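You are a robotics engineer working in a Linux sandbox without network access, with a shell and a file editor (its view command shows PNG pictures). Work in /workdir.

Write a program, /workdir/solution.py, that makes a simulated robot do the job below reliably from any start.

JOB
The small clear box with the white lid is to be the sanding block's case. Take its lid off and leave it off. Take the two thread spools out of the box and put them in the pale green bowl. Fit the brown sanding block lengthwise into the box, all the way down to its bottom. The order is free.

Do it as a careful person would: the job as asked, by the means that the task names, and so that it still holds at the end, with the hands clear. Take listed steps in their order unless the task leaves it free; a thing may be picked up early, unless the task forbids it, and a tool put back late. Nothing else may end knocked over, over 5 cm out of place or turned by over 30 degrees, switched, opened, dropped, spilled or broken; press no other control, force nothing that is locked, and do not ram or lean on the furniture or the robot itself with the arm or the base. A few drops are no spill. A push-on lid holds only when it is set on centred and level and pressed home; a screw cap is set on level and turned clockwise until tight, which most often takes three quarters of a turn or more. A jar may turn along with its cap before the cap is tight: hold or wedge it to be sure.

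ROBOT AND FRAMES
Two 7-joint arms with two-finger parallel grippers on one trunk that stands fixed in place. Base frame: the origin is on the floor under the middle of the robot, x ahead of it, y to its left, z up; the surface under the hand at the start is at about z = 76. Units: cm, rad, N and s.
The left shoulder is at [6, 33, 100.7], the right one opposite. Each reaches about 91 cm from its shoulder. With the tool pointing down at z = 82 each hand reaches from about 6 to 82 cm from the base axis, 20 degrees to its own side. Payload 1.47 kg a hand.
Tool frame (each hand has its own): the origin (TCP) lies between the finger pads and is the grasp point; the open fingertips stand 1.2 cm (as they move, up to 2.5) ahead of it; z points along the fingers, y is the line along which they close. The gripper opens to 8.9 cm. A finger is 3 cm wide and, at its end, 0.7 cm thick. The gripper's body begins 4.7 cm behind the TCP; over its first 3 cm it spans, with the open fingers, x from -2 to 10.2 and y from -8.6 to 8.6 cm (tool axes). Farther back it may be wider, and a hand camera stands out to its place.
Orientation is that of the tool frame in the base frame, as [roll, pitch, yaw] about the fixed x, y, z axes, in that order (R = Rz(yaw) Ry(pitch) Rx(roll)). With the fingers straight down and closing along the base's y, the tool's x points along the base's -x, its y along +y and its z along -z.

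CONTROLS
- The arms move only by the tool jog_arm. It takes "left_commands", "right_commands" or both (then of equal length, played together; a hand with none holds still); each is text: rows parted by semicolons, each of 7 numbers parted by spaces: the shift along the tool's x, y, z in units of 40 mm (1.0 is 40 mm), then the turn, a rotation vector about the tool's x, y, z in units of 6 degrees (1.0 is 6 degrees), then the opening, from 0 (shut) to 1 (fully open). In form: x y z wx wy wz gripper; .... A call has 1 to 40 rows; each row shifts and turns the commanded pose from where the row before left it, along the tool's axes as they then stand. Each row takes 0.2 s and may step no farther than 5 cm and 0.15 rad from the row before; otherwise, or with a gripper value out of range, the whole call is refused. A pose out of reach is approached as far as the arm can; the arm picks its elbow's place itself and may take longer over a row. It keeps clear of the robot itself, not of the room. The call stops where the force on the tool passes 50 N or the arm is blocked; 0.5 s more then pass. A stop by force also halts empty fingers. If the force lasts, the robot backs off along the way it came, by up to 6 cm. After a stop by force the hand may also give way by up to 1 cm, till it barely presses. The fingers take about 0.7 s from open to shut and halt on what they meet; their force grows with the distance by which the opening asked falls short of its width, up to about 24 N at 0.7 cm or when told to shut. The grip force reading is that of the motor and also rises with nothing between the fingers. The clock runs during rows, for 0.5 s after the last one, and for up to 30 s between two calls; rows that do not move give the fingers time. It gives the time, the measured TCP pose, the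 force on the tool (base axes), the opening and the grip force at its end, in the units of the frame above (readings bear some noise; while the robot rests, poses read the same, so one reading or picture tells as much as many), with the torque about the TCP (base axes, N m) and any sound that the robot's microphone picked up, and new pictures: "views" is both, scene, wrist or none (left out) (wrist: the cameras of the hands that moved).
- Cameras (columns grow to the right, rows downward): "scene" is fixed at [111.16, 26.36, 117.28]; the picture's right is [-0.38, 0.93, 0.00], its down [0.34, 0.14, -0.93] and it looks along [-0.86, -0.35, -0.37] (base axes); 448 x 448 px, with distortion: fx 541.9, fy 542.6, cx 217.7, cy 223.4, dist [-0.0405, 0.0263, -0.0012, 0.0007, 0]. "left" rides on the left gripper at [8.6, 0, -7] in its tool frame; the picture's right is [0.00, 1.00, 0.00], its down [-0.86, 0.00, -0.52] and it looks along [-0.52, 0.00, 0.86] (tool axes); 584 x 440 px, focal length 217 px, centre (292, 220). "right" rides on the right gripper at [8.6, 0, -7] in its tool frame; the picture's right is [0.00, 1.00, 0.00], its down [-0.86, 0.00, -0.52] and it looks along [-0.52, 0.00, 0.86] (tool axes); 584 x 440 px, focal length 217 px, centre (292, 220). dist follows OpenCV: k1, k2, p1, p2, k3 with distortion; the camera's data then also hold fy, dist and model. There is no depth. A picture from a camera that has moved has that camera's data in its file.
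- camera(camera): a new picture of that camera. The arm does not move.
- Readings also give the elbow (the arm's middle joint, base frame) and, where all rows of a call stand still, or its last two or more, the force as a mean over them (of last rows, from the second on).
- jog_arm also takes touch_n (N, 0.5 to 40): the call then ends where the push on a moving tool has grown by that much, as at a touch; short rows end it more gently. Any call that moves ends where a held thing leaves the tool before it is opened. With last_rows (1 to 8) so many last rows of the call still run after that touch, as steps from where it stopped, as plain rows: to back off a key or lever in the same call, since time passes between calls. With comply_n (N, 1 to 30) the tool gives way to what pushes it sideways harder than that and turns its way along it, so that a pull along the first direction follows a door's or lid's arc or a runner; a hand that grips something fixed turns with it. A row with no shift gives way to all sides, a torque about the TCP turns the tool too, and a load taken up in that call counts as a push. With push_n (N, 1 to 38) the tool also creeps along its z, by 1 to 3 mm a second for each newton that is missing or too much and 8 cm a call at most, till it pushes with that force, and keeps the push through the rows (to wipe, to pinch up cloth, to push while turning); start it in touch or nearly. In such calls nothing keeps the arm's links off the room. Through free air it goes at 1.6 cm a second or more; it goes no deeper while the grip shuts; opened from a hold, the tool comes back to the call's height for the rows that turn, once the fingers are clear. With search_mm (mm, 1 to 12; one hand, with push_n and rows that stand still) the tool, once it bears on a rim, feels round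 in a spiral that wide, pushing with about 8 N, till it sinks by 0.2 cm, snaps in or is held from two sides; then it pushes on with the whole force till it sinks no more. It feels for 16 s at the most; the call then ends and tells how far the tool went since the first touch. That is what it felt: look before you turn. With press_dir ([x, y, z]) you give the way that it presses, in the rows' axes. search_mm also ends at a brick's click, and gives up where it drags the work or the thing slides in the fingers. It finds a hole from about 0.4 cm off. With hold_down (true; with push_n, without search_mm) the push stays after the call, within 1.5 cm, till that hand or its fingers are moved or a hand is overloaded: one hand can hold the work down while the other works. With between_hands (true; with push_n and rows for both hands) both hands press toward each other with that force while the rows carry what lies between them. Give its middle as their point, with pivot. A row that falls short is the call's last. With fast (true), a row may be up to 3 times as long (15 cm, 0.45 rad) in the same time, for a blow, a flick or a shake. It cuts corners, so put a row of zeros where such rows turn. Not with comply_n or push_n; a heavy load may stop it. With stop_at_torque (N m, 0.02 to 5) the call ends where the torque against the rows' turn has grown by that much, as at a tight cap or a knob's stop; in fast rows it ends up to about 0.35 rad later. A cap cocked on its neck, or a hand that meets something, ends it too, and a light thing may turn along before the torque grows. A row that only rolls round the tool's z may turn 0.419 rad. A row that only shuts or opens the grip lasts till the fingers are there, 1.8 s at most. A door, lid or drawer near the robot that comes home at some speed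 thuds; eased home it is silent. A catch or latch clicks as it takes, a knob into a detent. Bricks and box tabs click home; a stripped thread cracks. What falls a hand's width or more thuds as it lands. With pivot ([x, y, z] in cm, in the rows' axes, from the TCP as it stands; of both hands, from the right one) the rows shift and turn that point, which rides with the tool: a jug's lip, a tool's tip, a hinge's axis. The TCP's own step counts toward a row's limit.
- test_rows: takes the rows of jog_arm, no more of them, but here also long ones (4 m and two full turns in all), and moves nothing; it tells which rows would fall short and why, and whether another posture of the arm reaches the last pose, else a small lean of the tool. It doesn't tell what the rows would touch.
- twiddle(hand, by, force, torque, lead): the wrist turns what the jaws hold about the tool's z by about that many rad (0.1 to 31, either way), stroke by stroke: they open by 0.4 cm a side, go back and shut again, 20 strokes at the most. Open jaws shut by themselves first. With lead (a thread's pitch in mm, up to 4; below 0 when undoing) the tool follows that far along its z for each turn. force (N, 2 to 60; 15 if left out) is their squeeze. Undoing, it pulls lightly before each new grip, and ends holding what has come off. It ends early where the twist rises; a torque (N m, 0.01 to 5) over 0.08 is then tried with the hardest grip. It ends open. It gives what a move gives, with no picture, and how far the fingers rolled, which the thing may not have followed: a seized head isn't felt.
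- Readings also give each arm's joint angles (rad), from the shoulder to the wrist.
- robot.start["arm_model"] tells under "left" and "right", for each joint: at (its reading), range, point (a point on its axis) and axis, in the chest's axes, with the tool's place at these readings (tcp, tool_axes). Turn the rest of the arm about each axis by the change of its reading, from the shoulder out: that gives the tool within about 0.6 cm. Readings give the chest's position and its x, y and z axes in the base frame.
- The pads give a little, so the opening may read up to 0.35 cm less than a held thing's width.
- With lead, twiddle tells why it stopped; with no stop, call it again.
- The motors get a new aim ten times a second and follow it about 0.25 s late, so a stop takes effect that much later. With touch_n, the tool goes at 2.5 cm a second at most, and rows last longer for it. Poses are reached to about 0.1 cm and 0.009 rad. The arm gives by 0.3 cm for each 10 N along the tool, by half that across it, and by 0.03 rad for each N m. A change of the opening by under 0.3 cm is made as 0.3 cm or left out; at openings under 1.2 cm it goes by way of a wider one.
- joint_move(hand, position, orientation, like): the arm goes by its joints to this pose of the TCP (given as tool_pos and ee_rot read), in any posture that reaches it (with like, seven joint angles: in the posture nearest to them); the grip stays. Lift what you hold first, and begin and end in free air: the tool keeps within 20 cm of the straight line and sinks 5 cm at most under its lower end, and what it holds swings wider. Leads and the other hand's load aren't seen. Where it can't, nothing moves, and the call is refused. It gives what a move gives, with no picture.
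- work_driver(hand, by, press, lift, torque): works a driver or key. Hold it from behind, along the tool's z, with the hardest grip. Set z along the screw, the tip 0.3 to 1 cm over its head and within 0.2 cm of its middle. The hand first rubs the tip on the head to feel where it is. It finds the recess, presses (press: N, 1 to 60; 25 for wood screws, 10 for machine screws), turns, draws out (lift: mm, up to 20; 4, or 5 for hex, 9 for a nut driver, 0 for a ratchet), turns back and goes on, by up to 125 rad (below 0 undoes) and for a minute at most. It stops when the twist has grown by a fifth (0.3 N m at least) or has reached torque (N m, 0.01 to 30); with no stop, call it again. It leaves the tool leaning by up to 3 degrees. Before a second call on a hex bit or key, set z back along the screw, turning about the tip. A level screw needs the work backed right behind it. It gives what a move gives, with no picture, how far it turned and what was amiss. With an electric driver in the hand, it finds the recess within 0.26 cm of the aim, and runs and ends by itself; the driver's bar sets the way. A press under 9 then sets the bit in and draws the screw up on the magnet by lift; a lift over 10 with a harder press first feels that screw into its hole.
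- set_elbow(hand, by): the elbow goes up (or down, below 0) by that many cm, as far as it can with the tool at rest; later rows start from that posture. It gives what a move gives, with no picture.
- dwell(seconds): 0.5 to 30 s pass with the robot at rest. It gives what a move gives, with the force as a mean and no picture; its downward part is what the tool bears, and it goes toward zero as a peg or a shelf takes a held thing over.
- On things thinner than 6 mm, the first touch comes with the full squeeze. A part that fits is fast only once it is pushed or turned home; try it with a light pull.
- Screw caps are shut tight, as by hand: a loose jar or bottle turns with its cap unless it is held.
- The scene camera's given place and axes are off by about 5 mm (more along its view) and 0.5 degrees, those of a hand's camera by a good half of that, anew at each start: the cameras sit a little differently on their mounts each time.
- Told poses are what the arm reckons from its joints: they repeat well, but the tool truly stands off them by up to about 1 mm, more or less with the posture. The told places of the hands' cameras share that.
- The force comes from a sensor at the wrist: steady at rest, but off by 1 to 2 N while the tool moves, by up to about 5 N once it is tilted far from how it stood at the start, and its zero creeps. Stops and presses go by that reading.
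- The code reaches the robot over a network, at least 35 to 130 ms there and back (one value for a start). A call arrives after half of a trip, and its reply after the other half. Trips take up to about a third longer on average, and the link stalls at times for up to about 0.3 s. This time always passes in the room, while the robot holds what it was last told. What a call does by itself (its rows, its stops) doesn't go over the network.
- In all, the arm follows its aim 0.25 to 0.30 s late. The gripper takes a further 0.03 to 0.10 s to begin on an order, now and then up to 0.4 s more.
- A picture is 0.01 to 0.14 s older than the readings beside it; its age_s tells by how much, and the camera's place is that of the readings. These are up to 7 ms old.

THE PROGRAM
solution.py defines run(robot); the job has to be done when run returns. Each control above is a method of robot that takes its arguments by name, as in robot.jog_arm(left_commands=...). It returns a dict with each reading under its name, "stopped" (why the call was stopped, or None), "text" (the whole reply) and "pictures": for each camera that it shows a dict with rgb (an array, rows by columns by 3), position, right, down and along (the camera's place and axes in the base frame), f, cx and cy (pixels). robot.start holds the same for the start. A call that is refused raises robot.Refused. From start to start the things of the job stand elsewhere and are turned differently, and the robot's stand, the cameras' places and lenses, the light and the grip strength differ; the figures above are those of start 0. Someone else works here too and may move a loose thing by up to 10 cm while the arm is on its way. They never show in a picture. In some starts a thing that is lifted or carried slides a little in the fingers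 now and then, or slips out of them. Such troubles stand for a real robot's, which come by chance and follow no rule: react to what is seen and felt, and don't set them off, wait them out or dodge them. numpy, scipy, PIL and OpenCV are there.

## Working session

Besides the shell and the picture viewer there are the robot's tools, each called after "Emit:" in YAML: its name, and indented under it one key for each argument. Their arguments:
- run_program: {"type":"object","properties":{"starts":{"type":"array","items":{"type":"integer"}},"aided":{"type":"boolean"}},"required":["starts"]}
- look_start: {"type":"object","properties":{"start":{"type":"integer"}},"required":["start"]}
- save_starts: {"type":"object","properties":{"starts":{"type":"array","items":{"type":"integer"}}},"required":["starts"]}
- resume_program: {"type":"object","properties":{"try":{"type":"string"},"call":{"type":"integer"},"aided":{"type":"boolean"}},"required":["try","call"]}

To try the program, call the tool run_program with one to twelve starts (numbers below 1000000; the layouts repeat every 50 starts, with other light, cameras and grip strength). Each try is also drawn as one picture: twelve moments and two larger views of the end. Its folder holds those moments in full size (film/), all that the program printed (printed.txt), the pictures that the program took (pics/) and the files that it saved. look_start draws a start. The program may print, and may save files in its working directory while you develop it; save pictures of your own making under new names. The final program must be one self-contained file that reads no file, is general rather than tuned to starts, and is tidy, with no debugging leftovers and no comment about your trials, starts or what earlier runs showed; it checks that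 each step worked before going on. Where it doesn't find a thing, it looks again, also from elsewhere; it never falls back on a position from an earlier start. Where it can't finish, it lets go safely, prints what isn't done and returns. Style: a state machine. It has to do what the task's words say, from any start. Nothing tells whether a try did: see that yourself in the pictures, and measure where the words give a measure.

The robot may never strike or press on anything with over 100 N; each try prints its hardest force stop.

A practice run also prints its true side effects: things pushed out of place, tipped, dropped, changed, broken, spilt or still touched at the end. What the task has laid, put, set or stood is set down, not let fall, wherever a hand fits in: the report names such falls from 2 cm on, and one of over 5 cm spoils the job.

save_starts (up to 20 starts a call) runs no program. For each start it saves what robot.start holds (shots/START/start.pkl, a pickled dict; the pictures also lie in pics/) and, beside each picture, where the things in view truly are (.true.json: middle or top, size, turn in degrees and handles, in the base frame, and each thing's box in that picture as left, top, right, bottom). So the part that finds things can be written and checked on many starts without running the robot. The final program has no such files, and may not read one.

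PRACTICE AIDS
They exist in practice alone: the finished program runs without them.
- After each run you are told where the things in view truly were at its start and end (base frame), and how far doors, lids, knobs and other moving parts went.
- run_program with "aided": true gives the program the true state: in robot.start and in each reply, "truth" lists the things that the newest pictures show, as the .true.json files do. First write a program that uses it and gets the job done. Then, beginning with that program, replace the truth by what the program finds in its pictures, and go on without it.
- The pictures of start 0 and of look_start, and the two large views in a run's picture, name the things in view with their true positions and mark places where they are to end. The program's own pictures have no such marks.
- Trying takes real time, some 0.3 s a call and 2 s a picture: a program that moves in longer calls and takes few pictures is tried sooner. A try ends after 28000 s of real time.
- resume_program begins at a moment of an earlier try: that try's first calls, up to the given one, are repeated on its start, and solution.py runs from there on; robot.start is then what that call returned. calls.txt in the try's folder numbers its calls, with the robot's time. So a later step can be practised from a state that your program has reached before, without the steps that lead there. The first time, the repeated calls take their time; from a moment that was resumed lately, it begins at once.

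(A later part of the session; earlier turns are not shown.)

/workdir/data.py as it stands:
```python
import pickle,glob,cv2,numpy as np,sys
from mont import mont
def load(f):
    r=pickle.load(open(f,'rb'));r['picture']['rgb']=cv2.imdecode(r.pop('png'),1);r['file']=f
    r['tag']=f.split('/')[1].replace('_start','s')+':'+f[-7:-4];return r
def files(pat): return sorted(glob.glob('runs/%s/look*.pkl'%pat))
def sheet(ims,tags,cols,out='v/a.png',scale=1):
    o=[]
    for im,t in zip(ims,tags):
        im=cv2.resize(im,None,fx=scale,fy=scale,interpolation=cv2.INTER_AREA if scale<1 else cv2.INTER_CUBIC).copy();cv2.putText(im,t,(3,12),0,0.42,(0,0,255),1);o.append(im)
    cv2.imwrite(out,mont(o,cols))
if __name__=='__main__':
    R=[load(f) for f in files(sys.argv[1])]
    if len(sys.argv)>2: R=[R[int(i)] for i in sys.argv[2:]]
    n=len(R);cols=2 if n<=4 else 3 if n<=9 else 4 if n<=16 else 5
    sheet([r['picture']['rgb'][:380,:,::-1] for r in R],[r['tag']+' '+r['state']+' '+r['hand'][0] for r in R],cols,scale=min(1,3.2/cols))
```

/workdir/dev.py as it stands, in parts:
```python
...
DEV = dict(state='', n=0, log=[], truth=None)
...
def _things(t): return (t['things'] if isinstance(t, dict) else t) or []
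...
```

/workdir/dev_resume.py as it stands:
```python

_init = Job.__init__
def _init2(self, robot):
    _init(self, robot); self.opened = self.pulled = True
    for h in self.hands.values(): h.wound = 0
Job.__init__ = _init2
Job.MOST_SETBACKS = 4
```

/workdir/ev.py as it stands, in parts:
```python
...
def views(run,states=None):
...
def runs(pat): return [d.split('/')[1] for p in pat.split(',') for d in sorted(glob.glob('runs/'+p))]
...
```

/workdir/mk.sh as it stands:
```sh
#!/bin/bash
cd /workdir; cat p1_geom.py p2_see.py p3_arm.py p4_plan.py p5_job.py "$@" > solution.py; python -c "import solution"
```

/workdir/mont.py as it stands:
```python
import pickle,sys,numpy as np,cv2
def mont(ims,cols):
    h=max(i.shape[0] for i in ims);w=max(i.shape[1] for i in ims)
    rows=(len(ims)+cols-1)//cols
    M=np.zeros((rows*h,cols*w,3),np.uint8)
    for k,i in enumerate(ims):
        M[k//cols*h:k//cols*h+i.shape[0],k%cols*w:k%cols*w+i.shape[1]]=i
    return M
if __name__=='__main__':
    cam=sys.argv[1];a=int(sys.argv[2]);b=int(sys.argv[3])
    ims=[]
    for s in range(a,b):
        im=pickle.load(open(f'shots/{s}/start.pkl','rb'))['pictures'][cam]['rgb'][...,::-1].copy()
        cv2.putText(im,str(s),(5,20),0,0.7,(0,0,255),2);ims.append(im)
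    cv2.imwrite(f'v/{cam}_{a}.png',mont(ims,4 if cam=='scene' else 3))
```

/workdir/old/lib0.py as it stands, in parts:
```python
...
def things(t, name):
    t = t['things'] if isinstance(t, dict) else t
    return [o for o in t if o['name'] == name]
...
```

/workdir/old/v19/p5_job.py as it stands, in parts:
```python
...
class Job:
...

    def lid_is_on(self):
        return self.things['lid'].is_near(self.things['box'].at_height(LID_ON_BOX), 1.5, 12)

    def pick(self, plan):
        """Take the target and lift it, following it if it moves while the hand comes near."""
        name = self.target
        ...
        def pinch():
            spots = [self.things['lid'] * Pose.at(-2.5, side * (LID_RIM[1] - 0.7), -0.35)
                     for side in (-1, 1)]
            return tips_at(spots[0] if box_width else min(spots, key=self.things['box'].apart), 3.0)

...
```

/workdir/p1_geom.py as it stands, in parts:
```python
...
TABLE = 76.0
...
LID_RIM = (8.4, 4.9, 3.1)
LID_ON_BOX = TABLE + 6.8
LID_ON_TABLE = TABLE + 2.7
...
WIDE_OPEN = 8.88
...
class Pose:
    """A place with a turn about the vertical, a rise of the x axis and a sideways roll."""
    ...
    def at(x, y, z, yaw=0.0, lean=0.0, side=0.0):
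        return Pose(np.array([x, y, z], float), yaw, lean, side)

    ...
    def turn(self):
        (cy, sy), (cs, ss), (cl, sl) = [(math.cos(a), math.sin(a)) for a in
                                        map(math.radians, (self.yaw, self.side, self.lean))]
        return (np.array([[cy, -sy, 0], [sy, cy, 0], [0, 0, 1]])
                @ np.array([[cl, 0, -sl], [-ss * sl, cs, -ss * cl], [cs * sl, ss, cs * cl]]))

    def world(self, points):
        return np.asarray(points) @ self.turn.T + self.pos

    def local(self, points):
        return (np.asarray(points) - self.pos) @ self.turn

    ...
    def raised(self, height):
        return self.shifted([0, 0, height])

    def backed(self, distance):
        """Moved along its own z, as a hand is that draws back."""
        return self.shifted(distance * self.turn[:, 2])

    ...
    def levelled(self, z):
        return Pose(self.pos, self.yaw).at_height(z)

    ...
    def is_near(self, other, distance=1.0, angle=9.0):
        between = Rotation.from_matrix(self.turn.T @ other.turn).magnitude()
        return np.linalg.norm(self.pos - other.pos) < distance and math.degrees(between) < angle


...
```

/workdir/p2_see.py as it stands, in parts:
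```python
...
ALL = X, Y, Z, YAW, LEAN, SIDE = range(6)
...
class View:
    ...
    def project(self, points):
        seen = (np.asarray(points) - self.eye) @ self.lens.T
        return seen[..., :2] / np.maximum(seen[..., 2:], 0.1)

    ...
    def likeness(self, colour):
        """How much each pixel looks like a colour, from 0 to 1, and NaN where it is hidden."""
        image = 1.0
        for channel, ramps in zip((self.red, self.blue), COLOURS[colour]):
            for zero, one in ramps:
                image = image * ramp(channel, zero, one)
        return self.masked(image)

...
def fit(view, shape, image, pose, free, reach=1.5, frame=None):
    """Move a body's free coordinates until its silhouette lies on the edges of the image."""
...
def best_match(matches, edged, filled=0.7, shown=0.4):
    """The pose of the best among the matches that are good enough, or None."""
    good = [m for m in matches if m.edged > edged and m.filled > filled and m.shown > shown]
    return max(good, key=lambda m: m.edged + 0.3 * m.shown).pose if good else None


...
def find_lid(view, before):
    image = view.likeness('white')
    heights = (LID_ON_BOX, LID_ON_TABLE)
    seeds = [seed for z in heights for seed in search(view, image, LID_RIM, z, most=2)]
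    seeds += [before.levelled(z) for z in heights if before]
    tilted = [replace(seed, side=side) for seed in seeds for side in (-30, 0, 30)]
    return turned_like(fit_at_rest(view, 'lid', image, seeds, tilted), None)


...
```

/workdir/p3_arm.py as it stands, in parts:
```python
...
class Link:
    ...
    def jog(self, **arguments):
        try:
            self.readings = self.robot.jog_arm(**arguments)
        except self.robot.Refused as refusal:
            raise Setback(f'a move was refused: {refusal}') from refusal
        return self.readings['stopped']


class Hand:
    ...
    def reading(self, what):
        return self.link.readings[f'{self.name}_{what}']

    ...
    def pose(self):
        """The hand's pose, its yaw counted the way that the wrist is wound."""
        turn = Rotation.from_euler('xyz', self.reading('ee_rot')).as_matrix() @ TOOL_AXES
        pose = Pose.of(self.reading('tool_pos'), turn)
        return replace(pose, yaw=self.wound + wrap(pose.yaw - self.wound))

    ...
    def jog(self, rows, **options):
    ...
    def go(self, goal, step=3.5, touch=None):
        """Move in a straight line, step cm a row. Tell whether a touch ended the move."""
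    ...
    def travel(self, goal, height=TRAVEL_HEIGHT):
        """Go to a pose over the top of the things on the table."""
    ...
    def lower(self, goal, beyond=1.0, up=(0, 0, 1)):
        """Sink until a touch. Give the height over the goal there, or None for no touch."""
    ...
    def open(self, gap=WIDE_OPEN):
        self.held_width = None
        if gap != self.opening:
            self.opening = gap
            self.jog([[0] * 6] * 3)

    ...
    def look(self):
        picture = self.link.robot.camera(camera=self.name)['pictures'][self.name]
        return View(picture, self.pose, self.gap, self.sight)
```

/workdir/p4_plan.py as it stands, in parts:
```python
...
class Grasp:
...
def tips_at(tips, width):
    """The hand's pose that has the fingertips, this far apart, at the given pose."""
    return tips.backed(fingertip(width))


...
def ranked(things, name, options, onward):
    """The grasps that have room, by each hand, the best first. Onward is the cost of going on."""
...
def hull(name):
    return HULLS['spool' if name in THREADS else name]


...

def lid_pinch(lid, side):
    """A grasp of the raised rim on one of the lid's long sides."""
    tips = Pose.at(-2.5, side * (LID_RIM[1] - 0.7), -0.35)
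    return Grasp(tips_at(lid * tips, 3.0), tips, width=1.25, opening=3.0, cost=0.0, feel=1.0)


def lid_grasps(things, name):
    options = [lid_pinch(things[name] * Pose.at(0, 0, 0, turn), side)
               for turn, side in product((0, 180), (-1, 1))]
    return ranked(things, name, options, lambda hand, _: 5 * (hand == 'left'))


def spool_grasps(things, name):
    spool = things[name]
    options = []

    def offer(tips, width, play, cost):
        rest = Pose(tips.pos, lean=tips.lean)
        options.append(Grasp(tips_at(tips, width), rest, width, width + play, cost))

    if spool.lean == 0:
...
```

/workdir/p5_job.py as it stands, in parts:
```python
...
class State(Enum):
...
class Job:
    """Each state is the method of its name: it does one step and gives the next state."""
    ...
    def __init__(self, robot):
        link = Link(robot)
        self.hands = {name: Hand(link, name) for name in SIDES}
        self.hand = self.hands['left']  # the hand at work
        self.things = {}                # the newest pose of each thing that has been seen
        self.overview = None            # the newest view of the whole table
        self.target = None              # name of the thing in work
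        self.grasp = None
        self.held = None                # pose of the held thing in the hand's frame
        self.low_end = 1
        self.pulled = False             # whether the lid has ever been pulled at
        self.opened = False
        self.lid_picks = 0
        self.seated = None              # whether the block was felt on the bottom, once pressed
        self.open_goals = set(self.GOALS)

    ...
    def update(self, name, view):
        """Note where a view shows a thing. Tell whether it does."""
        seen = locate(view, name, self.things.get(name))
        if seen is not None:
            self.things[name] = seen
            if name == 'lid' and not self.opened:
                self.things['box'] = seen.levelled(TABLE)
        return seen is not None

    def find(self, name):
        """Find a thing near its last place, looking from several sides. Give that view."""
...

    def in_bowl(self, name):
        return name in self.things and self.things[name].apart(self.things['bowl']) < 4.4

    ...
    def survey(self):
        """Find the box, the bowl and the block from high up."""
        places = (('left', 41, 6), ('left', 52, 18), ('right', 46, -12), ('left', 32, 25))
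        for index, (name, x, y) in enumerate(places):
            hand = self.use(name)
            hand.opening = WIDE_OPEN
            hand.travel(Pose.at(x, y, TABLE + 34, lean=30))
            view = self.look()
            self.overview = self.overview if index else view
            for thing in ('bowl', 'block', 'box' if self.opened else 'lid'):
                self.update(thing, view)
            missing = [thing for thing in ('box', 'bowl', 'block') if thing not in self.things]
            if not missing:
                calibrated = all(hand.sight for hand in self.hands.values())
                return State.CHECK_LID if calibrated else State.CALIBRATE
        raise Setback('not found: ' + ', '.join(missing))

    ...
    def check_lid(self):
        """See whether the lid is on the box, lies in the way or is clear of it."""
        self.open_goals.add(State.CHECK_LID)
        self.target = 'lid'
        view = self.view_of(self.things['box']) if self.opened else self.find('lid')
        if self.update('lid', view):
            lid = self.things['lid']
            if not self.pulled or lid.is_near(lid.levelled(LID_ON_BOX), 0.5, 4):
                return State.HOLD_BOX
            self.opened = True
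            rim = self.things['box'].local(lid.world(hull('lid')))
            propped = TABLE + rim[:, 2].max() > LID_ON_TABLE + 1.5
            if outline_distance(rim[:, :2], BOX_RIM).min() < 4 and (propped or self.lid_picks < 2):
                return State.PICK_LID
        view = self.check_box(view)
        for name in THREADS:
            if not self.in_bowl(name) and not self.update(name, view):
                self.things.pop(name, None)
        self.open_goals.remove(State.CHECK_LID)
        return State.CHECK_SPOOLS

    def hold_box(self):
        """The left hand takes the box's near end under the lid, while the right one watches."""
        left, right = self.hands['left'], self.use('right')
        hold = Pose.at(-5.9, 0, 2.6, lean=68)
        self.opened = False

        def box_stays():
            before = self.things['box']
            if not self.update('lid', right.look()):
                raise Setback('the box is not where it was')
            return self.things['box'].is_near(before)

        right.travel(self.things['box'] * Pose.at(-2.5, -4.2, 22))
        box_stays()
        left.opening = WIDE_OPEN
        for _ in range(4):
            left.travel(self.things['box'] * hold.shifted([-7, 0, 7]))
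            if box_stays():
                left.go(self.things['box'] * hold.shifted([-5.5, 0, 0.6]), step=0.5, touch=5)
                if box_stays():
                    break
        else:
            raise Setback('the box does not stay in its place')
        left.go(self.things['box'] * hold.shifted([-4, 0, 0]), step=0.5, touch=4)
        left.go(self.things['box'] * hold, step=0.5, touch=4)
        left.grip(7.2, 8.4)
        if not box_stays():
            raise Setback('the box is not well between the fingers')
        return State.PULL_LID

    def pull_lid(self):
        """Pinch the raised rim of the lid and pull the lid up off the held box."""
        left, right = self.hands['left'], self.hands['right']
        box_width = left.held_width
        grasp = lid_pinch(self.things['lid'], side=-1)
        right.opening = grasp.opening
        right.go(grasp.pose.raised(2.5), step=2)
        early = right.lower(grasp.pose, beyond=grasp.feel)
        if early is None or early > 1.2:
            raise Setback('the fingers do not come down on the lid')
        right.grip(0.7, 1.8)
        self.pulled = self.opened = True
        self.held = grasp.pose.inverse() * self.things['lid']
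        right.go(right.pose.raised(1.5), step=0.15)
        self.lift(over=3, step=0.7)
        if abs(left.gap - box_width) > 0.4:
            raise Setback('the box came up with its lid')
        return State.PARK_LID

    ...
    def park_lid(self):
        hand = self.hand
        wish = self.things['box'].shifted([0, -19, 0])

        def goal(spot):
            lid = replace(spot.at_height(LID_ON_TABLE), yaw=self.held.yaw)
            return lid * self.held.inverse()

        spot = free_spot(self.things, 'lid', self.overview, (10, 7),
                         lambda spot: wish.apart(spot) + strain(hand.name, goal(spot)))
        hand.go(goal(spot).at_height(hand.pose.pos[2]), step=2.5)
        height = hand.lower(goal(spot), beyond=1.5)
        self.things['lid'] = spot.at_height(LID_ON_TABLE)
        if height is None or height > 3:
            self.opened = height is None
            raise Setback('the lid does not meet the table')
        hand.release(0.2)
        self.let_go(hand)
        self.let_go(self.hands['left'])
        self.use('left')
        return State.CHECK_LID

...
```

```bash
cd /workdir && cat > dev_x.py <<'EOF'

SIDE_X = -1
def run(robot):
    job = Job(robot); DEV['job'] = job; DEV['state'] = 'X'
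    for h in job.hands.values(): h.wound = 0
    L, R = job.hands['left'], job.hands['right']
    def show(tag):
        v = L.look()
        print(tag, R.pose.pos, R.reading('ft_force'), R.gap, [(o['name'][:5], o['centre'], o['tilt']) for o in v.truth if o['name'] in ('lid', 'notions box')])
    L.travel(Pose.at(44, -12, 79, 0, 60))
    lid = Pose.at(58.1, -10.67, 83.63, 2, 0, 9)
    g = lid_pinch(lid, SIDE_X)
    R.opening = 3.0
    R.travel(g.pose.backed(4))
    show('over')
    print(R.lower(g.pose, 1.0, g.pose.turn[:, 2]))
    show('down')
    for gap in (2.4, 1.9, 1.5, 1.2, 0.0):
        R.open(gap); show('gap')
    R.go(R.pose.raised(4), step=0.7); show('up')
EOF
./mk.sh dev.py dev_x.py
```

```text
(no output)
```

Emit:
resume_program:
  try: "025_start50"
  call: 44
  aided: true

```text
start 50: the program ran to its end; ended at 115 s after 19 calls; force stops 0; side effects: scrap tub/cap is still touched; picture: runs/026_start50/film.png
truly, at the start (base frame, cm): notions box middle [58.0, -10.0, 79.0], turned 0.0 degrees; thread spool middle [55.0, -10.0, 78.5], turned -90.0 degrees; bead bowl middle [50.2, 15.9, 78.6], turned 18.0 degrees; thread spool middle [61.0, -10.0, 78.5], turned -90.0 degrees; sanding block middle [63.9, 9.4, 77.5], turned 77.0 degrees; lid middle [58.0, -10.0, 81.9], turned 0.0 degrees; spring clamp middle [69.3, 25.5, 76.5], turned -75.0 degrees; fifth clamp jaw middle [70.5, 26.1, 76.5], turned to -0.0 degrees (shut 0.0, open 34.0); spring clamp middle [71.3, 32.0, 76.5], turned -24.0 degrees; fourth clamp jaw middle [71.5, 33.3, 76.5], turned to -0.0 degrees (shut 0.0, open 34.0); spring clamp middle [70.6, 37.3, 76.5], turned 22.0 degrees; third clamp jaw middle [69.8, 38.4, 76.5], turned to -0.0 degrees (shut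 0.0, open 34.0); glue stick middle [77.3, -29.9, 77.4], slid to 0.0 (shut 0.0, open 6.0)
truly, at the end (base frame, cm): notions box middle [58.0, -10.0, 79.0], turned 1.0 degrees; thread spool middle [54.9, -10.0, 78.5], turned -89.0 degrees; bead bowl middle [50.2, 15.9, 78.6], turned 18.0 degrees; thread spool middle [61.0, -10.0, 78.5], turned -89.0 degrees; sanding block middle [63.9, 9.4, 77.5], turned 77.0 degrees; lid middle [58.0, -10.3, 86.5], turned 2.0 degrees; glue stick middle [77.3, -29.9, 77.4], slid to 0.0 (shut 0.0, open 6.0); glue gun middle [88.6, -33.2, 77.4], turned 6.0 degrees; clear ruler middle [92.3, -19.7, 76.3], turned -85.0 degrees; spring clamp middle [69.3, 25.5, 76.5], turned -75.0 degrees
truly, parts that move: fifth clamp jaw turns from 0 (shut) to 34 (open) degrees: -0 at the start, -0 to -0 on the way, -0 at the end; fourth clamp jaw turns from 0 (shut) to 34 (open) degrees: -0 at the start, -0 to -0 on the way, -0 at the end; third clamp jaw turns from 0 (shut) to 34 (open) degrees: -0 at the start, -0 to -0 on the way, -0 at the end; glue stick slides from 0 (shut) to 60 (open) mm: 0 at the start, 0 to 0 on the way, 0 at the end; first clamp jaw turns from 0 (shut) to 34 (open) degrees: -0 at the start, -0 to -0 on the way, -0 at the end; second clamp jaw turns from 0 (shut) to 34 (open) degrees: -0 at the start, -0 to -0 on the way, -0 at the end
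over [ 55.94 -15.9   89.1 ] [-0.4, 0.6, 0.3] 3.0 [('notio', [58.1, -10.1, 79.0], 0), ('lid', [58.1, -10.5, 82.6], 9)]
-0.295191207394898
down [ 55.78 -15.18  84.79] [-0.4, 0.6, 1.1] 3.0 [('notio', [58.1, -10.1, 79.0], 0), ('lid', [58.1, -10.5, 82.6], 10)]
gap [ 55.78 -15.17  84.82] [-0.7, 0.8, 1.3] 2.41 [('notio', [58.1, -10.1, 79.0], 0), ('lid', [58.1, -10.8, 82.6], 10)]
gap [ 55.71 -15.21  84.83] [-0.9, 0.5, 0.3] 1.88 [('notio', [58.1, -10.1, 79.0], 0), ('lid', [58.1, -10.8, 82.5], 10)]
gap [ 55.71 -15.21  84.82] [-0.6, 0.5, 0.2] 1.48 [('notio', [58.1, -10.0, 79.0], 0), ('lid', [58.1, -10.6, 82.6], 10)]
gap [ 55.72 -15.21  84.83] [-0.3, 0.5, 0.2] 1.23 [('notio', [58.0, -10.0, 79.0], 0), ('lid', [58.0, -10.4, 82.6], 9)]
gap [ 55.71 -15.21  84.82] [-0.6, 0.7, 0.1] 1.2 [('notio', [58.0, -10.0, 79.0], 0), ('lid', [58.0, -10.4, 82.6], 9)]
up [ 55.7  -15.12  88.81] [-0.8, 1.0, -0.4] 1.2 [('notio', [58.0, -10.0, 79.0], 0), ('lid', [58.0, -10.3, 86.5], 9)]
```

```bash
cd /workdir && cat > crop.py <<'EOF'
from data import *
x0,x1,y0,y1=map(int,sys.argv[2].split(','))
R=[load(f) for f in files(sys.argv[1])]
if len(sys.argv)>3: R=[R[int(i)] for i in sys.argv[3:]]
sheet([r['picture']['rgb'][y0:y1,x0:x1,::-1] for r in R],[r['tag'] for r in R],3,scale=500/(x1-x0))
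EOF
python crop.py 026_start50 150,450,0,220 0 1 2 3 5 7
```

```text
(no output)
```

View /workdir/v/a.png

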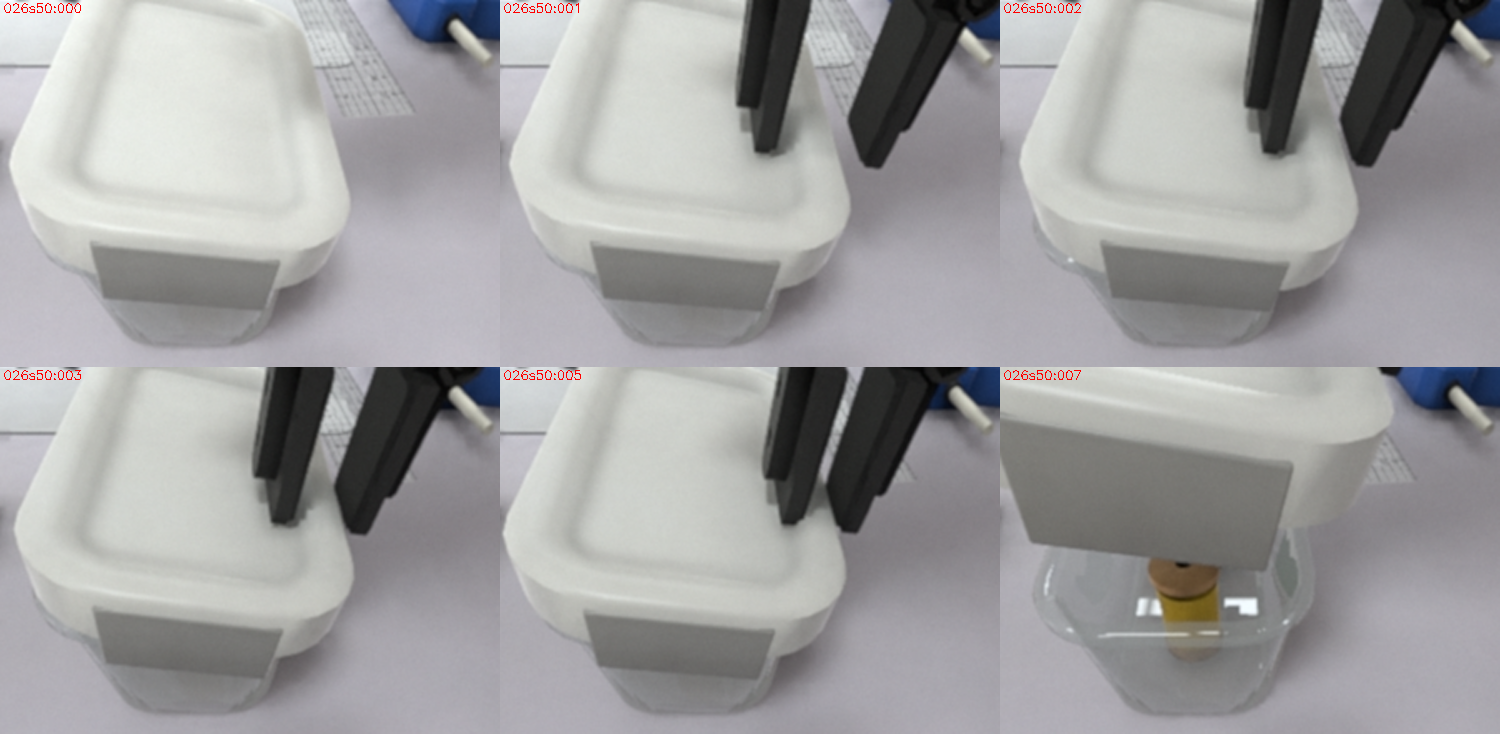

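```bash
cd /workdir && cat > dev_x.py <<'EOF'

def run(robot):
    job = Job(robot); DEV['job'] = job; DEV['state'] = 'X'
    for h in job.hands.values(): h.wound = 0
    L, R = job.hands['left'], job.hands['right']
    def truth():
        return {o['name']: o for o in _things(R.link.robot.camera(camera='right')['truth'])}['lid']
    R.opening = 3.0
    R.travel(Pose.at(55, -15, 90))
    for slow, err in ((1, -3), (1, -6), (1, 5), (1, 9), (0, 5), (0, 0), (0, -3), (1, -9), (0, -6)):
        o = truth()
        lid = Pose.at(*o['centre'], o['yaw'], 0, o['tilt']).backed(1.05)
        g = lid_pinch(lid, -1)
        tips = g.pose.backed(-2.5); pose = replace(tips, side=tips.side+err).backed(2.5)
        R.go(pose.backed(2))
        e = R.lower(pose, 1.0, pose.turn[:, 2])
        if slow:
            R.link.jog(right_commands='; '.join('0 0 0 0 0 0 %.3f' % (w/WIDE_OPEN) for w in (2.7, 2.7, 2.4, 2.4, 2.1, 2.1, 1.8, 1.8, 1.5, 1.5, 1.2, 1.2, 0, 0, 0))); R.opening = 0
        else: R.open(0)
        g1 = R.gap; p = R.pose
        R.go(p.raised(1), step=0.5); o2 = truth(); R.go(p, step=0.3)
        print(slow, err, o['centre'], o['tilt'], 'early %.2f' % e, g1, R.gap, o2['centre'], o2['tilt'])
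        R.open(1.6); R.open(3.0); R.go(p.raised(4))
EOF
./mk.sh dev.py dev_x.py
```

```text
(no output)
```

Emit:
resume_program:
  try: "025_start50"
  call: 44
  aided: true

```text
start 50: the program ran to its end; ended at 221 s after 100 calls; force stops 0; side effects: none; picture: runs/027_start50/film.png
truly, at the start (base frame, cm): notions box middle [58.0, -10.0, 79.0], turned 0.0 degrees; thread spool middle [55.0, -10.0, 78.5], turned -90.0 degrees; bead bowl middle [50.2, 15.9, 78.6], turned 18.0 degrees; thread spool middle [61.0, -10.0, 78.5], turned -90.0 degrees; sanding block middle [63.9, 9.4, 77.5], turned 77.0 degrees; lid middle [58.0, -10.0, 81.9], turned 0.0 degrees; spring clamp middle [69.3, 25.5, 76.5], turned -75.0 degrees; fifth clamp jaw middle [70.5, 26.1, 76.5], turned to -0.0 degrees (shut 0.0, open 34.0); spring clamp middle [71.3, 32.0, 76.5], turned -24.0 degrees; fourth clamp jaw middle [71.5, 33.3, 76.5], turned to -0.0 degrees (shut 0.0, open 34.0); spring clamp middle [70.6, 37.3, 76.5], turned 22.0 degrees; third clamp jaw middle [69.8, 38.4, 76.5], turned to -0.0 degrees (shut 0.0, open 34.0); glue stick middle [77.3, -29.9, 77.4], slid to 0.0 (shut 0.0, open 6.0)
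truly, at the end (base frame, cm): notions box middle [59.5, -5.3, 79.0], turned -14.0 degrees; bead bowl middle [50.2, 15.9, 78.6], turned 18.0 degrees; sanding block middle [63.9, 9.4, 77.5], turned 77.0 degrees; lid middle [58.2, -12.8, 80.9], turned -28.0 degrees; clear ruler middle [92.3, -19.7, 76.3], turned -85.0 degrees; first clamp jaw middle [70.4, 49.1, 76.5], turned to -0.0 degrees (shut 0.0, open 34.0); spring clamp middle [71.0, 47.8, 76.5], turned 10.0 degrees; spring clamp middle [71.2, 42.9, 76.5], turned -12.0 degrees; second clamp jaw middle [71.2, 44.3, 76.5], turned to -0.0 degrees (shut 0.0, open 34.0); third clamp jaw middle [69.8, 38.4, 76.5], turned to -0.0 degrees (shut 0.0, open 34.0); spring clamp middle [70.6, 37.3, 76.5], turned 22.0 degrees; spring clamp middle [69.3, 25.5, 76.5], turned -75.0 degrees; fourth clamp jaw middle [71.5, 33.3, 76.5], turned to -0.0 degrees (shut 0.0, open 34.0)
truly, parts that move: fifth clamp jaw turns from 0 (shut) to 34 (open) degrees: -0 at the start, -0 to -0 on the way, -0 at the end; fourth clamp jaw turns from 0 (shut) to 34 (open) degrees: -0 at the start, -0 to -0 on the way, -0 at the end; third clamp jaw turns from 0 (shut) to 34 (open) degrees: -0 at the start, -0 to -0 on the way, -0 at the end; glue stick slides from 0 (shut) to 60 (open) mm: 0 at the start, 0 to 0 on the way, 0 at the end; first clamp jaw turns from 0 (shut) to 34 (open) degrees: -0 at the start, -0 to -0 on the way, -0 at the end; second clamp jaw turns from 0 (shut) to 34 (open) degrees: -0 at the start, -0 to -0 on the way, -0 at the end
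1 -3 [58.1, -10.5, 82.6] 9 early -0.19 0.0 0.0 [58.1, -10.7, 82.5] 10
1 -6 [58.2, -9.6, 82.6] 10 early -0.09 0.0 0.0 [58.2, -9.9, 82.5] 11
1 5 [58.5, -8.7, 82.5] 11 early -0.36 1.2 1.2 [58.5, -8.6, 83.4] 11
1 9 [58.6, -8.4, 82.5] 10 early -0.56 1.23 1.23 [58.6, -8.2, 83.5] 11
0 5 [58.7, -8.2, 82.5] 10 early -0.42 1.2 1.2 [58.7, -8.1, 83.4] 10
0 0 [58.7, -8.1, 82.5] 10 early -0.26 1.2 1.2 [58.8, -8.0, 83.5] 11
0 -3 [58.8, -8.0, 82.5] 10 early -0.13 0.0 0.0 [58.0, -12.7, 80.2] 48
1 -9 [57.9, -11.3, 80.2] 48 early 0.02 0.0 0.0 [58.1, -11.2, 80.2] 48
0 -6 [58.1, -11.2, 80.2] 48 early -0.19 0.0 0.0 [57.8, -13.8, 80.9] 90
```

```bash
cd /workdir && sed -i 's/for slow, err in .*/for slow, err in [(0, e) for e in (2, 12, 16, 20, 25, 30, 35, 40)]:/' dev_x.py && ./mk.sh dev.py dev_x.py
```

```text
(no output)
```

Emit:
resume_program:
  try: "025_start50"
  call: 44
  aided: true

```text
start 50: the program crashed; ended at 143 s after 42 calls; force stops 0; side effects: scrap tub/cap is still touched; picture: runs/028_start50/film.png
truly, at the start (base frame, cm): notions box middle [58.0, -10.0, 79.0], turned 0.0 degrees; thread spool middle [55.0, -10.0, 78.5], turned -90.0 degrees; bead bowl middle [50.2, 15.9, 78.6], turned 18.0 degrees; thread spool middle [61.0, -10.0, 78.5], turned -90.0 degrees; sanding block middle [63.9, 9.4, 77.5], turned 77.0 degrees; lid middle [58.0, -10.0, 81.9], turned 0.0 degrees; spring clamp middle [69.3, 25.5, 76.5], turned -75.0 degrees; fifth clamp jaw middle [70.5, 26.1, 76.5], turned to -0.0 degrees (shut 0.0, open 34.0); spring clamp middle [71.3, 32.0, 76.5], turned -24.0 degrees; fourth clamp jaw middle [71.5, 33.3, 76.5], turned to -0.0 degrees (shut 0.0, open 34.0); spring clamp middle [70.6, 37.3, 76.5], turned 22.0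 degrees; third clamp jaw middle [69.8, 38.4, 76.5], turned to -0.0 degrees (shut 0.0, open 34.0); glue stick middle [77.3, -29.9, 77.4], slid to 0.0 (shut 0.0, open 6.0)
truly, at the end (base frame, cm): notions box middle [58.3, -9.2, 79.0], turned 1.0 degrees; thread spool middle [55.2, -9.5, 78.5], turned -89.0 degrees; bead bowl middle [50.2, 15.9, 78.6], turned 18.0 degrees; thread spool middle [61.2, -9.4, 78.5], turned -89.0 degrees; sanding block middle [63.9, 9.4, 77.5], turned 77.0 degrees; lid middle [58.3, -9.2, 82.1], turned 1.0 degrees; clear ruler middle [92.3, -19.7, 76.3], turned -85.0 degrees; first clamp jaw middle [70.4, 49.1, 76.5], turned to -0.0 degrees (shut 0.0, open 34.0); spring clamp middle [71.0, 47.8, 76.5], turned 10.0 degrees; spring clamp middle [71.2, 42.9, 76.5], turned -12.0 degrees; second clamp jaw middle [71.2, 44.3, 76.5], turned to -0.0 degrees (shut 0.0, open 34.0); third clamp jaw middle [69.8, 38.4, 76.5], turned to -0.0 degrees (shut 0.0, open 34.0); spring clamp middle [70.6, 37.3, 76.5], turned 22.0 degrees; spring clamp middle [69.3, 25.5, 76.5], turned -75.0 degrees; fifth clamp jaw middle [70.5, 26.1, 76.5], turned to -0.0 degrees (shut 0.0, open 34.0); fourth clamp jaw middle [71.5, 33.3, 76.5], turned to -0.0 degrees (shut 0.0, open 34.0)
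truly, parts that move: fifth clamp jaw turns from 0 (shut) to 34 (open) degrees: -0 at the start, -0 to -0 on the way, -0 at the end; fourth clamp jaw turns from 0 (shut) to 34 (open) degrees: -0 at the start, -0 to -0 on the way, -0 at the end; third clamp jaw turns from 0 (shut) to 34 (open) degrees: -0 at the start, -0 to -0 on the way, -0 at the end; glue stick slides from 0 (shut) to 60 (open) mm: 0 at the start, 0 to 0 on the way, 0 at the end; first clamp jaw turns from 0 (shut) to 34 (open) degrees: -0 at the start, -0 to -0 on the way, -0 at the end; second clamp jaw turns from 0 (shut) to 34 (open) degrees: -0 at the start, -0 to -0 on the way, -0 at the end
0 2 [58.1, -10.5, 82.6] 9 early -0.37 1.2 1.2 [58.0, -10.4, 83.5] 9
0 12 [58.0, -9.9, 82.1] 0 early -0.70 1.29 1.29 [57.9, -9.6, 82.8] 0
0 16 [58.1, -9.7, 82.1] 0 early -0.82 1.32 1.32 [58.1, -9.4, 82.8] 0
Traceback (most recent call last):
  File "solution.py", line 1639, in run
    print(slow, err, o['centre'], o['tilt'], 'early %.2f' % e, g1, R.gap, o2['centre'], o2['tilt'])
                                             ~~~~~~~~~~~~~^~~
TypeError: must be real number, not NoneType
```

```bash
cd /workdir && python - <<'EOF'
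import re
s=open('p4_plan.py').read()
old=s[s.index('def lid_pinch'):s.index('def spool_grasps')]
new='''def lid_pinch(lid, side):
    """A grasp of the raised rim on one of the lid's long sides.

    The hand is rolled outward, so that the inner finger stays down in the recess as it shuts.
    """
    tips = Pose.at(-2.5, side * (LID_RIM[1] - 0.7), -0.75, side=-side * 8)
    return Grasp(tips_at(lid * tips, 3.0), tips, width=1.25, opening=3.0, cost=0.0, feel=1.0)


def lid_grasps(things, name):
    """Pinches of a loose lid, with a liking for its higher side."""
    pinches = [lid_pinch(things[name] * Pose.at(0, 0, 0, turn), side)
               for turn, side in product((0, 180), (-1, 1))]
    options = [replace(pinch, cost=TABLE - pinch.pose.pos[2]) for pinch in pinches]
    return ranked(things, name, options, lambda hand, _: 5 * (hand == 'left'))


'''
open('p4_plan.py','w').write(s.replace(old,new))
EOF
cat > callof.sh <<'EOF'
#!/bin/bash
# callof.sh RUN LOOKINDEX : call number of a look
grep camera runs/$1/calls.txt | sed -n "$(($2+1))p"
EOF
chmod +x callof.sh; ./callof.sh 025_start50 19; ./callof.sh 025_start56 9; ./callof.sh 025_start55 19; ./callof.sh 025_start57 15
cat > dev_lid.py <<'EOF'

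Job.check_spools = lambda self: State.DONE
EOF
./mk.sh dev.py dev_resume.py dev_lid.py; grep 'see n\(1[4-9]\|2[0-5]\) .*lid' runs/025_start57/trace.txt | cut -c1-120; grep 'see n\(19\|2[0-5]\) .*lid' runs/025_start55/trace.txt | cut -c1-120
```

```text
83 151.2 s camera
43 85.8 s camera
83 157.6 s camera
67 122.5 s camera
  see n14 CHECK_LID lid: 52.9 -17.3 83.9 y-4 l-1 s12 | ([53.0, -17.1, 82.4], -3.0, 14)
  see n15 PICK_LID lid: 53.0 -16.8 82.8 y-4 l-0 s0 | ([53.0, -17.1, 82.4], -3.0, 14)
  see n16 PICK_LID lid: 52.8 -17.2 83.2 y-3 l0 s13 | ([53.0, -17.1, 82.4], -3.0, 14)
  see n17 PICK_LID lid: 53.0 -16.7 82.8 y-4 l-0 s0 | ([53.0, -17.1, 82.4], -3.0, 14)
  see n18 PICK_LID lid: 52.9 -17.1 83.2 y-4 l0 s12 | ([53.0, -17.1, 82.4], -3.0, 14)
  see n19 PICK_LID lid: 53.0 -16.7 82.8 y-4 l-0 s0 | ([53.0, -17.1, 82.4], -3.0, 14)
  see n20 PICK_LID lid: 52.8 -17.2 83.3 y-3 l0 s12 | ([53.0, -17.1, 82.4], -3.0, 14)
  see n21 DRAG_CLEAR lid: 53.1 -14.7 82.8 y-2 l-0 s0 | ([53.4, -14.8, 82.4], -3.0, 14)
  see n22 CHECK_LID lid: 53.1 -14.7 82.8 y-2 l-0 s0 | ([53.4, -14.8, 82.4], -3.0, 14)
  see n23 HOLD_BOX lid: 53.3 -15.0 83.3 y-3 l-0 s14 | ([53.4, -14.8, 82.4], -3.0, 14)
  see n24 HOLD_BOX lid: 53.4 -14.8 83.4 y-3 l-2 s7 | ([53.4, -14.8, 82.4], -3.0, 14)
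  see n25 HOLD_BOX lid: 53.3 -15.1 83.6 y-3 l-1 s19 | ([53.4, -14.8, 82.4], -3.0, 14)
  see n19 PICK_LID lid: 57.6 -10.3 80.8 y-7 l1 s45 | ([57.6, -9.5, 80.2], -6.0, 47)
  see n20 PICK_LID lid: 57.3 -9.8 82.8 y-7 l-0 s0 | ([57.6, -9.5, 80.2], -6.0, 47)
  see n21 PICK_LID lid: 57.6 -10.0 80.8 y-6 l1 s45 | ([57.6, -9.5, 80.2], -6.0, 47)
  see n22 PICK_LID lid: 57.4 -9.7 82.8 y-7 l-0 s0 | ([57.6, -9.5, 80.2], -6.0, 47)
  see n23 PICK_LID lid: 57.6 -10.0 80.8 y-6 l1 s45 | ([57.6, -9.5, 80.2], -6.0, 47)
  see n24 PICK_LID lid: 57.4 -9.7 82.8 y-8 l-0 s0 | ([57.6, -9.5, 80.2], -6.0, 47)
  see n25 DRAG_CLEAR lid: 57.6 -9.9 81.0 y-6 l-0 s45 | ([57.7, -9.4, 80.2], -6.0, 47)
```

```bash
cd /workdir && cat ev.py; cat c15.py
```

```text
from data import *
import time
exec(open('p1_geom.py').read()+open('p2_see.py').read()+open('p4_plan.py').read())
np.set_printoptions(precision=2,suppress=True,linewidth=200)
NAMES={'notions box':'box','lid':'lid','bead bowl':'bowl','sanding block':'block','thread spool':'spool'}
def truth(r,n):
    out=[]
    for o in r['truth']:
        if NAMES[o['name']]==n:
            z={'lid':o['foot_top_z'][1],'box':76,'bowl':76}.get(n,o['centre'][2])
            out.append(Pose.at(*o['centre'][:2],z,wrap(o['yaw'],180),o['tilt']))
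    return out
def views(run,states=None):
    R=[load(f) for f in files(run)];S={}
    mk=lambda r,s:View(r['picture'],Pose.at(*r['pose']),r['gap'],s)
    edge=mk(R[0],None).table_edge
    for r in R:
        if r['state']=='CALIBRATE':
            v=mk(r,None);e=find_camera_error(v)
            if e is not None: S[r['hand']]=Sight(e,v.table_colour,edge)
    for r in R:
        if states and r['state'] not in states: continue
        r['things']={k:Pose.at(*p) for k,p in r['things'].items()};r['sight']=S.get(r['hand'])
        yield r,mk(r,r['sight'])
def runs(pat): return [d.split('/')[1] for p in pat.split(',') for d in sorted(glob.glob('runs/'+p))]
def draw(r,v,items,rows=380):
    im=r['picture']['rgb'][...,::-1].copy()
    c,_=cv2.findContours(v.hidden,cv2.RETR_LIST,cv2.CHAIN_APPROX_NONE);cv2.drawContours(im,c,-1,(255,128,0),1)
    for hull,pose,colr in items:
        if pose is None: continue
        uv=cv2.convexHull((v.project(pose.world(HULLS[hull]))*16).astype(np.int32))
        cv2.polylines(im,[uv],True,colr,1,cv2.LINE_AA,4)
    return im[:rows]
def spool_candidates(v,c): return [x for k in (upright_spools,fallen_spools) for x in k(v,c)]
import json
def raw_views(run):
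    """views of an unaided run, from its pics"""
    S={};edge=None
    for f in sorted(glob.glob('runs/%s/pics/*.png'%run)):
        if 'scene' in f or '/000_' in f: continue
        j=json.load(open(f[:-3]+'json'));pic=dict(j);pic['rgb']=cv2.imread(f)[...,::-1].copy()
        C=np.array([pic['right'],pic['down'],pic['along']]).T@np.array([[0,1,0],[-.856,0,-.517],[-.517,0,.856]])
        hand=Pose.of(np.array(pic['position'])-C@[8.6,0,-7],C@TOOL_AXES);h=f.split('_')[-1]
        v=View(pic,hand,8.88,S.get(h))
        if edge is None: edge=v.table_edge
        elif h not in S:
            e=find_camera_error(v)
            if e is not None: S[h]=Sight(e,v.table_colour,edge)
        yield dict(picture=pic,tag=f.split('/')[-1][:5]),v
from ev import *
exec(open('box_old.py').read())
from multiprocessing import Pool
def prep(r,v):
    if r['state']=='FIT_BLOCK' and r['held']:
        t=truth(r,'block')[0];h=v.hand.inverse()*t;way=1 if h.pos[0]>0 else -1
        h=find_held_block(v,v.hand.inverse()*Pose(t.pos,t.yaw,-way*wrap(t.lean,180)))
        if h is None: return False
        v.hide((v.hand*h).world(HULLS['block']*1.08))
    return True
def one(run):
    A=[]
    for r,v in views(run,('CHECK_LID','SURVEY','FIT_BLOCK','CHECK_BLOCK')):
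        if int(r['tag'][-3:])<8 or not truth(r,'box') or not prep(r,v): continue
        t=truth(r,'box')[0];u=v.project(t.pos)
        if not 60<u[0]<524: continue
        b=r['things'].get('box');o=find_box_old(v,b);n=find_box(v,b)
        near=min([x.apart(t) for x in truth(r,'lid')]+[99])
        A.append((r['state'],r['tag'],round(near),*[round(p.apart(t),1) if p else -1 for p in(o,n)]))
    return A
if __name__=='__main__':
    A=sum(Pool(2).map(one,runs(sys.argv[1])),[])
    for st in sorted({a[0] for a in A}):
        B=[a for a in A if a[0]==st];lim=1.5 if st=='SURVEY' else .7
        print(st,len(B),[('miss',sum(a[i]<0 for a in B),'wrong',sum(a[i]>lim for a in B)) for i in(3,4)])
        print('   ',' '.join('%s lid%d %s>%s;'%a[1:] for a in B if (a[4]>lim or a[4]<0 and a[2]>9))[:900])
```

```bash
cd /workdir && cat > c16.py <<'EOF'
from ev import *
from multiprocessing import Pool
def one(run):
    A=[]
    for r,v in views(run,('CHECK_LID','PICK_LID','HOLD_BOX','DRAG_CLEAR')):
        T=[o for o in r['truth'] if o['name']=='lid']
        if not T: continue
        o=T[0]
        if o['tilt']<3 and int(r['tag'][-3:])>5: continue
        if abs(v.project(o['centre'])[0]-292)>170: continue
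        im=v.likeness('white');t=Pose.at(*o['centre'],o['yaw'],0,o['tilt']).backed(1.0)
        lv=max([fit(v,'lid',im,t.levelled(z),(X,Y,YAW)) for z in (LID_ON_BOX,LID_ON_TABLE)],key=lambda m:m.edged)
        k=fit(v,'lid',im,t,(X,Y,YAW));f=fit(v,'lid',im,t,ALL,2.5)
        A.append('%s %s t%d lev %.2f true %.2f free %.2f s%.0f dz%.1f sh%.1f'%(r['tag'][3:],r['state'][:2],o['tilt'],lv.edged,k.edged,f.edged,f.pose.side,f.pose.pos[2]-t.pos[2],f.shown))
    return A
if __name__=='__main__':
    A=sum(Pool(2).map(one,runs(sys.argv[1])),[])
    print('\n'.join(A[:int(sys.argv[2])]))
EOF
python c16.py '025_start5[0]' 16;python c16.py '025_start5[5]' 22 | tail -8;python c16.py '025_start5[7]' 14 | tail -9
```

```text
s50:003 CH t0 lev 1.00 true 1.00 free 1.00 s-0 dz0.1 sh1.0
s50:004 HO t0 lev 1.00 true 1.00 free 1.00 s-3 dz-0.1 sh1.0
s50:005 HO t0 lev 1.00 true 1.00 free 1.00 s-4 dz0.1 sh1.0
s50:009 CH t9 lev 0.75 true 1.00 free 1.00 s10 dz0.1 sh1.0
s50:010 PI t9 lev 0.96 true 1.00 free 1.00 s12 dz-0.2 sh0.9
s50:011 PI t9 lev 0.70 true 1.00 free 1.00 s6 dz-0.2 sh0.9
s50:012 PI t10 lev 0.58 true 0.99 free 0.99 s8 dz-0.1 sh0.9
s50:014 CH t10 lev 0.64 true 1.00 free 1.00 s10 dz0.2 sh1.0
s50:015 PI t10 lev 0.96 true 1.00 free 1.00 s12 dz-0.1 sh0.9
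s50:016 PI t10 lev 0.67 true 1.00 free 1.00 s7 dz-0.1 sh0.9
s50:017 PI t11 lev 0.61 true 0.99 free 0.99 s9 dz-0.1 sh0.9
s50:019 CH t48 lev 0.42 true 0.60 free 0.95 s43 dz0.0 sh1.0
s50:020 PI t48 lev 0.49 true 0.92 free 0.91 s49 dz-0.2 sh0.9
s50:021 PI t48 lev 0.41 true 0.65 free 0.73 s47 dz-0.2 sh0.9
s50:023 CH t48 lev 0.38 true 0.59 free 0.94 s43 dz0.1 sh1.0
s50:024 PI t48 lev 0.45 true 0.88 free 0.86 s47 dz-0.1 sh0.9
s55:022 PI t47 lev 0.90 true 0.98 free 0.98 s48 dz-0.2 sh0.9
s55:023 PI t47 lev 0.45 true 0.94 free 0.94 s45 dz-0.1 sh0.9
s55:024 PI t47 lev 0.90 true 0.97 free 0.98 s48 dz-0.2 sh0.9
s55:025 DR t47 lev 0.76 true 0.94 free 0.93 s45 dz0.2 sh1.0
s55:026 CH t47 lev 0.44 true 0.79 free 1.00 s43 dz0.1 sh1.0
s55:027 PI t47 lev 0.46 true 0.92 free 0.93 s47 dz-0.1 sh0.9
s55:028 PI t47 lev 0.48 true 0.54 free 0.71 s48 dz-0.3 sh0.8
s55:030 CH t47 lev 0.40 true 0.60 free 0.96 s43 dz0.2 sh1.0
s57:011 PI t9 lev 0.65 true 0.97 free 0.98 s7 dz-0.1 sh0.9
s57:012 PI t10 lev 0.57 true 0.75 free 1.00 s7 dz-0.1 sh0.8
s57:014 CH t14 lev 0.83 true 1.00 free 1.00 s12 dz0.5 sh1.0
s57:015 PI t14 lev 0.96 true 1.00 free 1.00 s15 dz-0.1 sh0.9
s57:016 PI t14 lev 0.64 true 1.00 free 1.00 s13 dz-0.1 sh0.9
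s57:017 PI t14 lev 0.96 true 1.00 free 1.00 s15 dz-0.1 sh0.9
s57:018 PI t14 lev 0.62 true 1.00 free 1.00 s12 dz-0.1 sh0.9
s57:019 PI t14 lev 0.96 true 1.00 free 1.00 s14 dz-0.1 sh0.9
s57:020 PI t14 lev 0.63 true 1.00 free 1.00 s12 dz-0.1 sh0.9
```

```bash
cd /workdir && python - <<'EOF'
def sub(f,*pairs):
    s=open(f).read()
    for a,b in pairs:
        assert s.count(a)==1,(f,a,s.count(a))
        s=s.replace(a,b)
    open(f,'w').write(s)
open('ed.py','w').write('''def sub(f,*pairs):
    s=open(f).read()
    for a,b in pairs:
        assert s.count(a)==1,(f,a,s.count(a))
        s=s.replace(a,b)
    open(f,'w').write(s)
''')
sub('p2_see.py',
("""    image = view.likeness('white')
    heights =""","""    image = view.likeness('white')
    if before and before.tilt > 4:
        same = best_match([fit(view, 'lid', image, before, ALL)], edged=0.7, shown=0.7)
        if same:
            return same
    heights ="""))
sub('p5_job.py',
("""        self.opened = False
        self.lid_picks""","""        self.lid_picks"""),
("if name == 'lid' and not self.opened:","if name == 'lid' and self.lid_is_on():"),
("""    def in_bowl(self, name):""","""    def lid_is_on(self):
        lid = self.things['lid']
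        return not self.pulled or lid.is_near(lid.levelled(LID_ON_BOX), 0.5, 4)

    def in_bowl(self, name):"""),
("'box' if self.opened else 'lid'","'box' if self.pulled else 'lid'"),
("""if self.opened else self.find('lid')
        if self.update('lid', view):
            lid = self.things['lid']
            if not self.pulled or lid.is_near(lid.levelled(LID_ON_BOX), 0.5, 4):
                return State.HOLD_BOX
            self.opened = True
            rim = self.things['box'].local(lid.world(hull('lid')))
""","""if self.pulled else self.find('lid')
        if self.update('lid', view):
            if self.lid_is_on():
                return State.HOLD_BOX
            rim = self.things['box'].local(self.things['lid'].world(hull('lid')))
"""),
("""lean=68)
        self.opened = False
""","""lean=68)
"""),
("""        box_stays()
        left.opening""","""        box_stays()
        if not self.lid_is_on():
            return State.PICK_LID
        left.opening"""),
("self.pulled = self.opened = True","self.pulled = True"),
("""            self.opened = height is None
""",""))
sub('dev_resume.py',("self.opened = self.pulled","self.pulled"))
EOF
grep -n opened p*.py dev*.py
cat > dev_lid.py <<'EOF'

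Job.check_spools = lambda self: State.DONE
_survey = Job.survey
def _survey2(self):
    if 'box' not in self.things and self.pulled:
        o = [o for o in _things(self.hand.link.robot.camera(camera='scene')['truth']) if o['name'] == 'notions box'][0]
        self.things['box'] = Pose.at(*o['centre'][:2], TABLE, o['yaw'])
    return _survey(self)
Job.survey = _survey2
EOF
./mk.sh dev.py dev_resume.py dev_lid.py
```

```text
(no output)
```

Emit:
resume_program:
  try: "025_start50"
  call: 83
  aided: true

```text
start 50: the program ran to its end; ended at 219 s after 33 calls; force stops 0; side effects: none; picture: runs/029_start50/film.png
truly, at the start (base frame, cm): notions box middle [58.0, -10.0, 79.0], turned 0.0 degrees; thread spool middle [55.0, -10.0, 78.5], turned -90.0 degrees; bead bowl middle [50.2, 15.9, 78.6], turned 18.0 degrees; thread spool middle [61.0, -10.0, 78.5], turned -90.0 degrees; sanding block middle [63.9, 9.4, 77.5], turned 77.0 degrees; lid middle [58.0, -10.0, 81.9], turned 0.0 degrees; spring clamp middle [69.3, 25.5, 76.5], turned -75.0 degrees; fifth clamp jaw middle [70.5, 26.1, 76.5], turned to -0.0 degrees (shut 0.0, open 34.0); spring clamp middle [71.3, 32.0, 76.5], turned -24.0 degrees; fourth clamp jaw middle [71.5, 33.3, 76.5], turned to -0.0 degrees (shut 0.0, open 34.0); spring clamp middle [70.6, 37.3, 76.5], turned 22.0 degrees; third clamp jaw middle [69.8, 38.4, 76.5], turned to -0.0 degrees (shut 0.0, open 34.0); glue stick middle [77.3, -29.9, 77.4], slid to 0.0 (shut 0.0, open 6.0)
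truly, at the end (base frame, cm): notions box middle [58.7, -5.9, 79.0], turned -10.0 degrees; thread spool middle [55.8, -5.4, 78.5], turned -100.0 degrees; bead bowl middle [50.2, 15.9, 78.6], turned 18.0 degrees; thread spool middle [61.7, -6.5, 78.5], turned -100.0 degrees; sanding block middle [63.9, 9.4, 77.5], turned 77.0 degrees; lid middle [57.9, -26.2, 77.8], turned 0.0 degrees; first clamp jaw middle [70.4, 49.1, 76.5], turned to -0.0 degrees (shut 0.0, open 34.0); spring clamp middle [71.0, 47.8, 76.5], turned 10.0 degrees; spring clamp middle [71.2, 42.9, 76.5], turned -12.0 degrees; second clamp jaw middle [71.2, 44.3, 76.5], turned to -0.0 degrees (shut 0.0, open 34.0); third clamp jaw middle [69.8, 38.4, 76.5], turned to -0.0 degrees (shut 0.0, open 34.0); spring clamp middle [70.6, 37.3, 76.5], turned 22.0 degrees
truly, parts that move: fifth clamp jaw turns from 0 (shut) to 34 (open) degrees: -0 at the start, -0 to -0 on the way, -0 at the end; fourth clamp jaw turns from 0 (shut) to 34 (open) degrees: -0 at the start, -0 to -0 on the way, -0 at the end; third clamp jaw turns from 0 (shut) to 34 (open) degrees: -0 at the start, -0 to -0 on the way, -0 at the end; glue stick slides from 0 (shut) to 60 (open) mm: 0 at the start, 0 to 0 on the way, 0 at the end; first clamp jaw turns from 0 (shut) to 34 (open) degrees: -0 at the start, -0 to -0 on the way, -0 at the end; second clamp jaw turns from 0 (shut) to 34 (open) degrees: -0 at the start, -0 to -0 on the way, -0 at the end
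Not done: both spools in the bowl; the block down in the box
looks 7 cpu 2 press []
```

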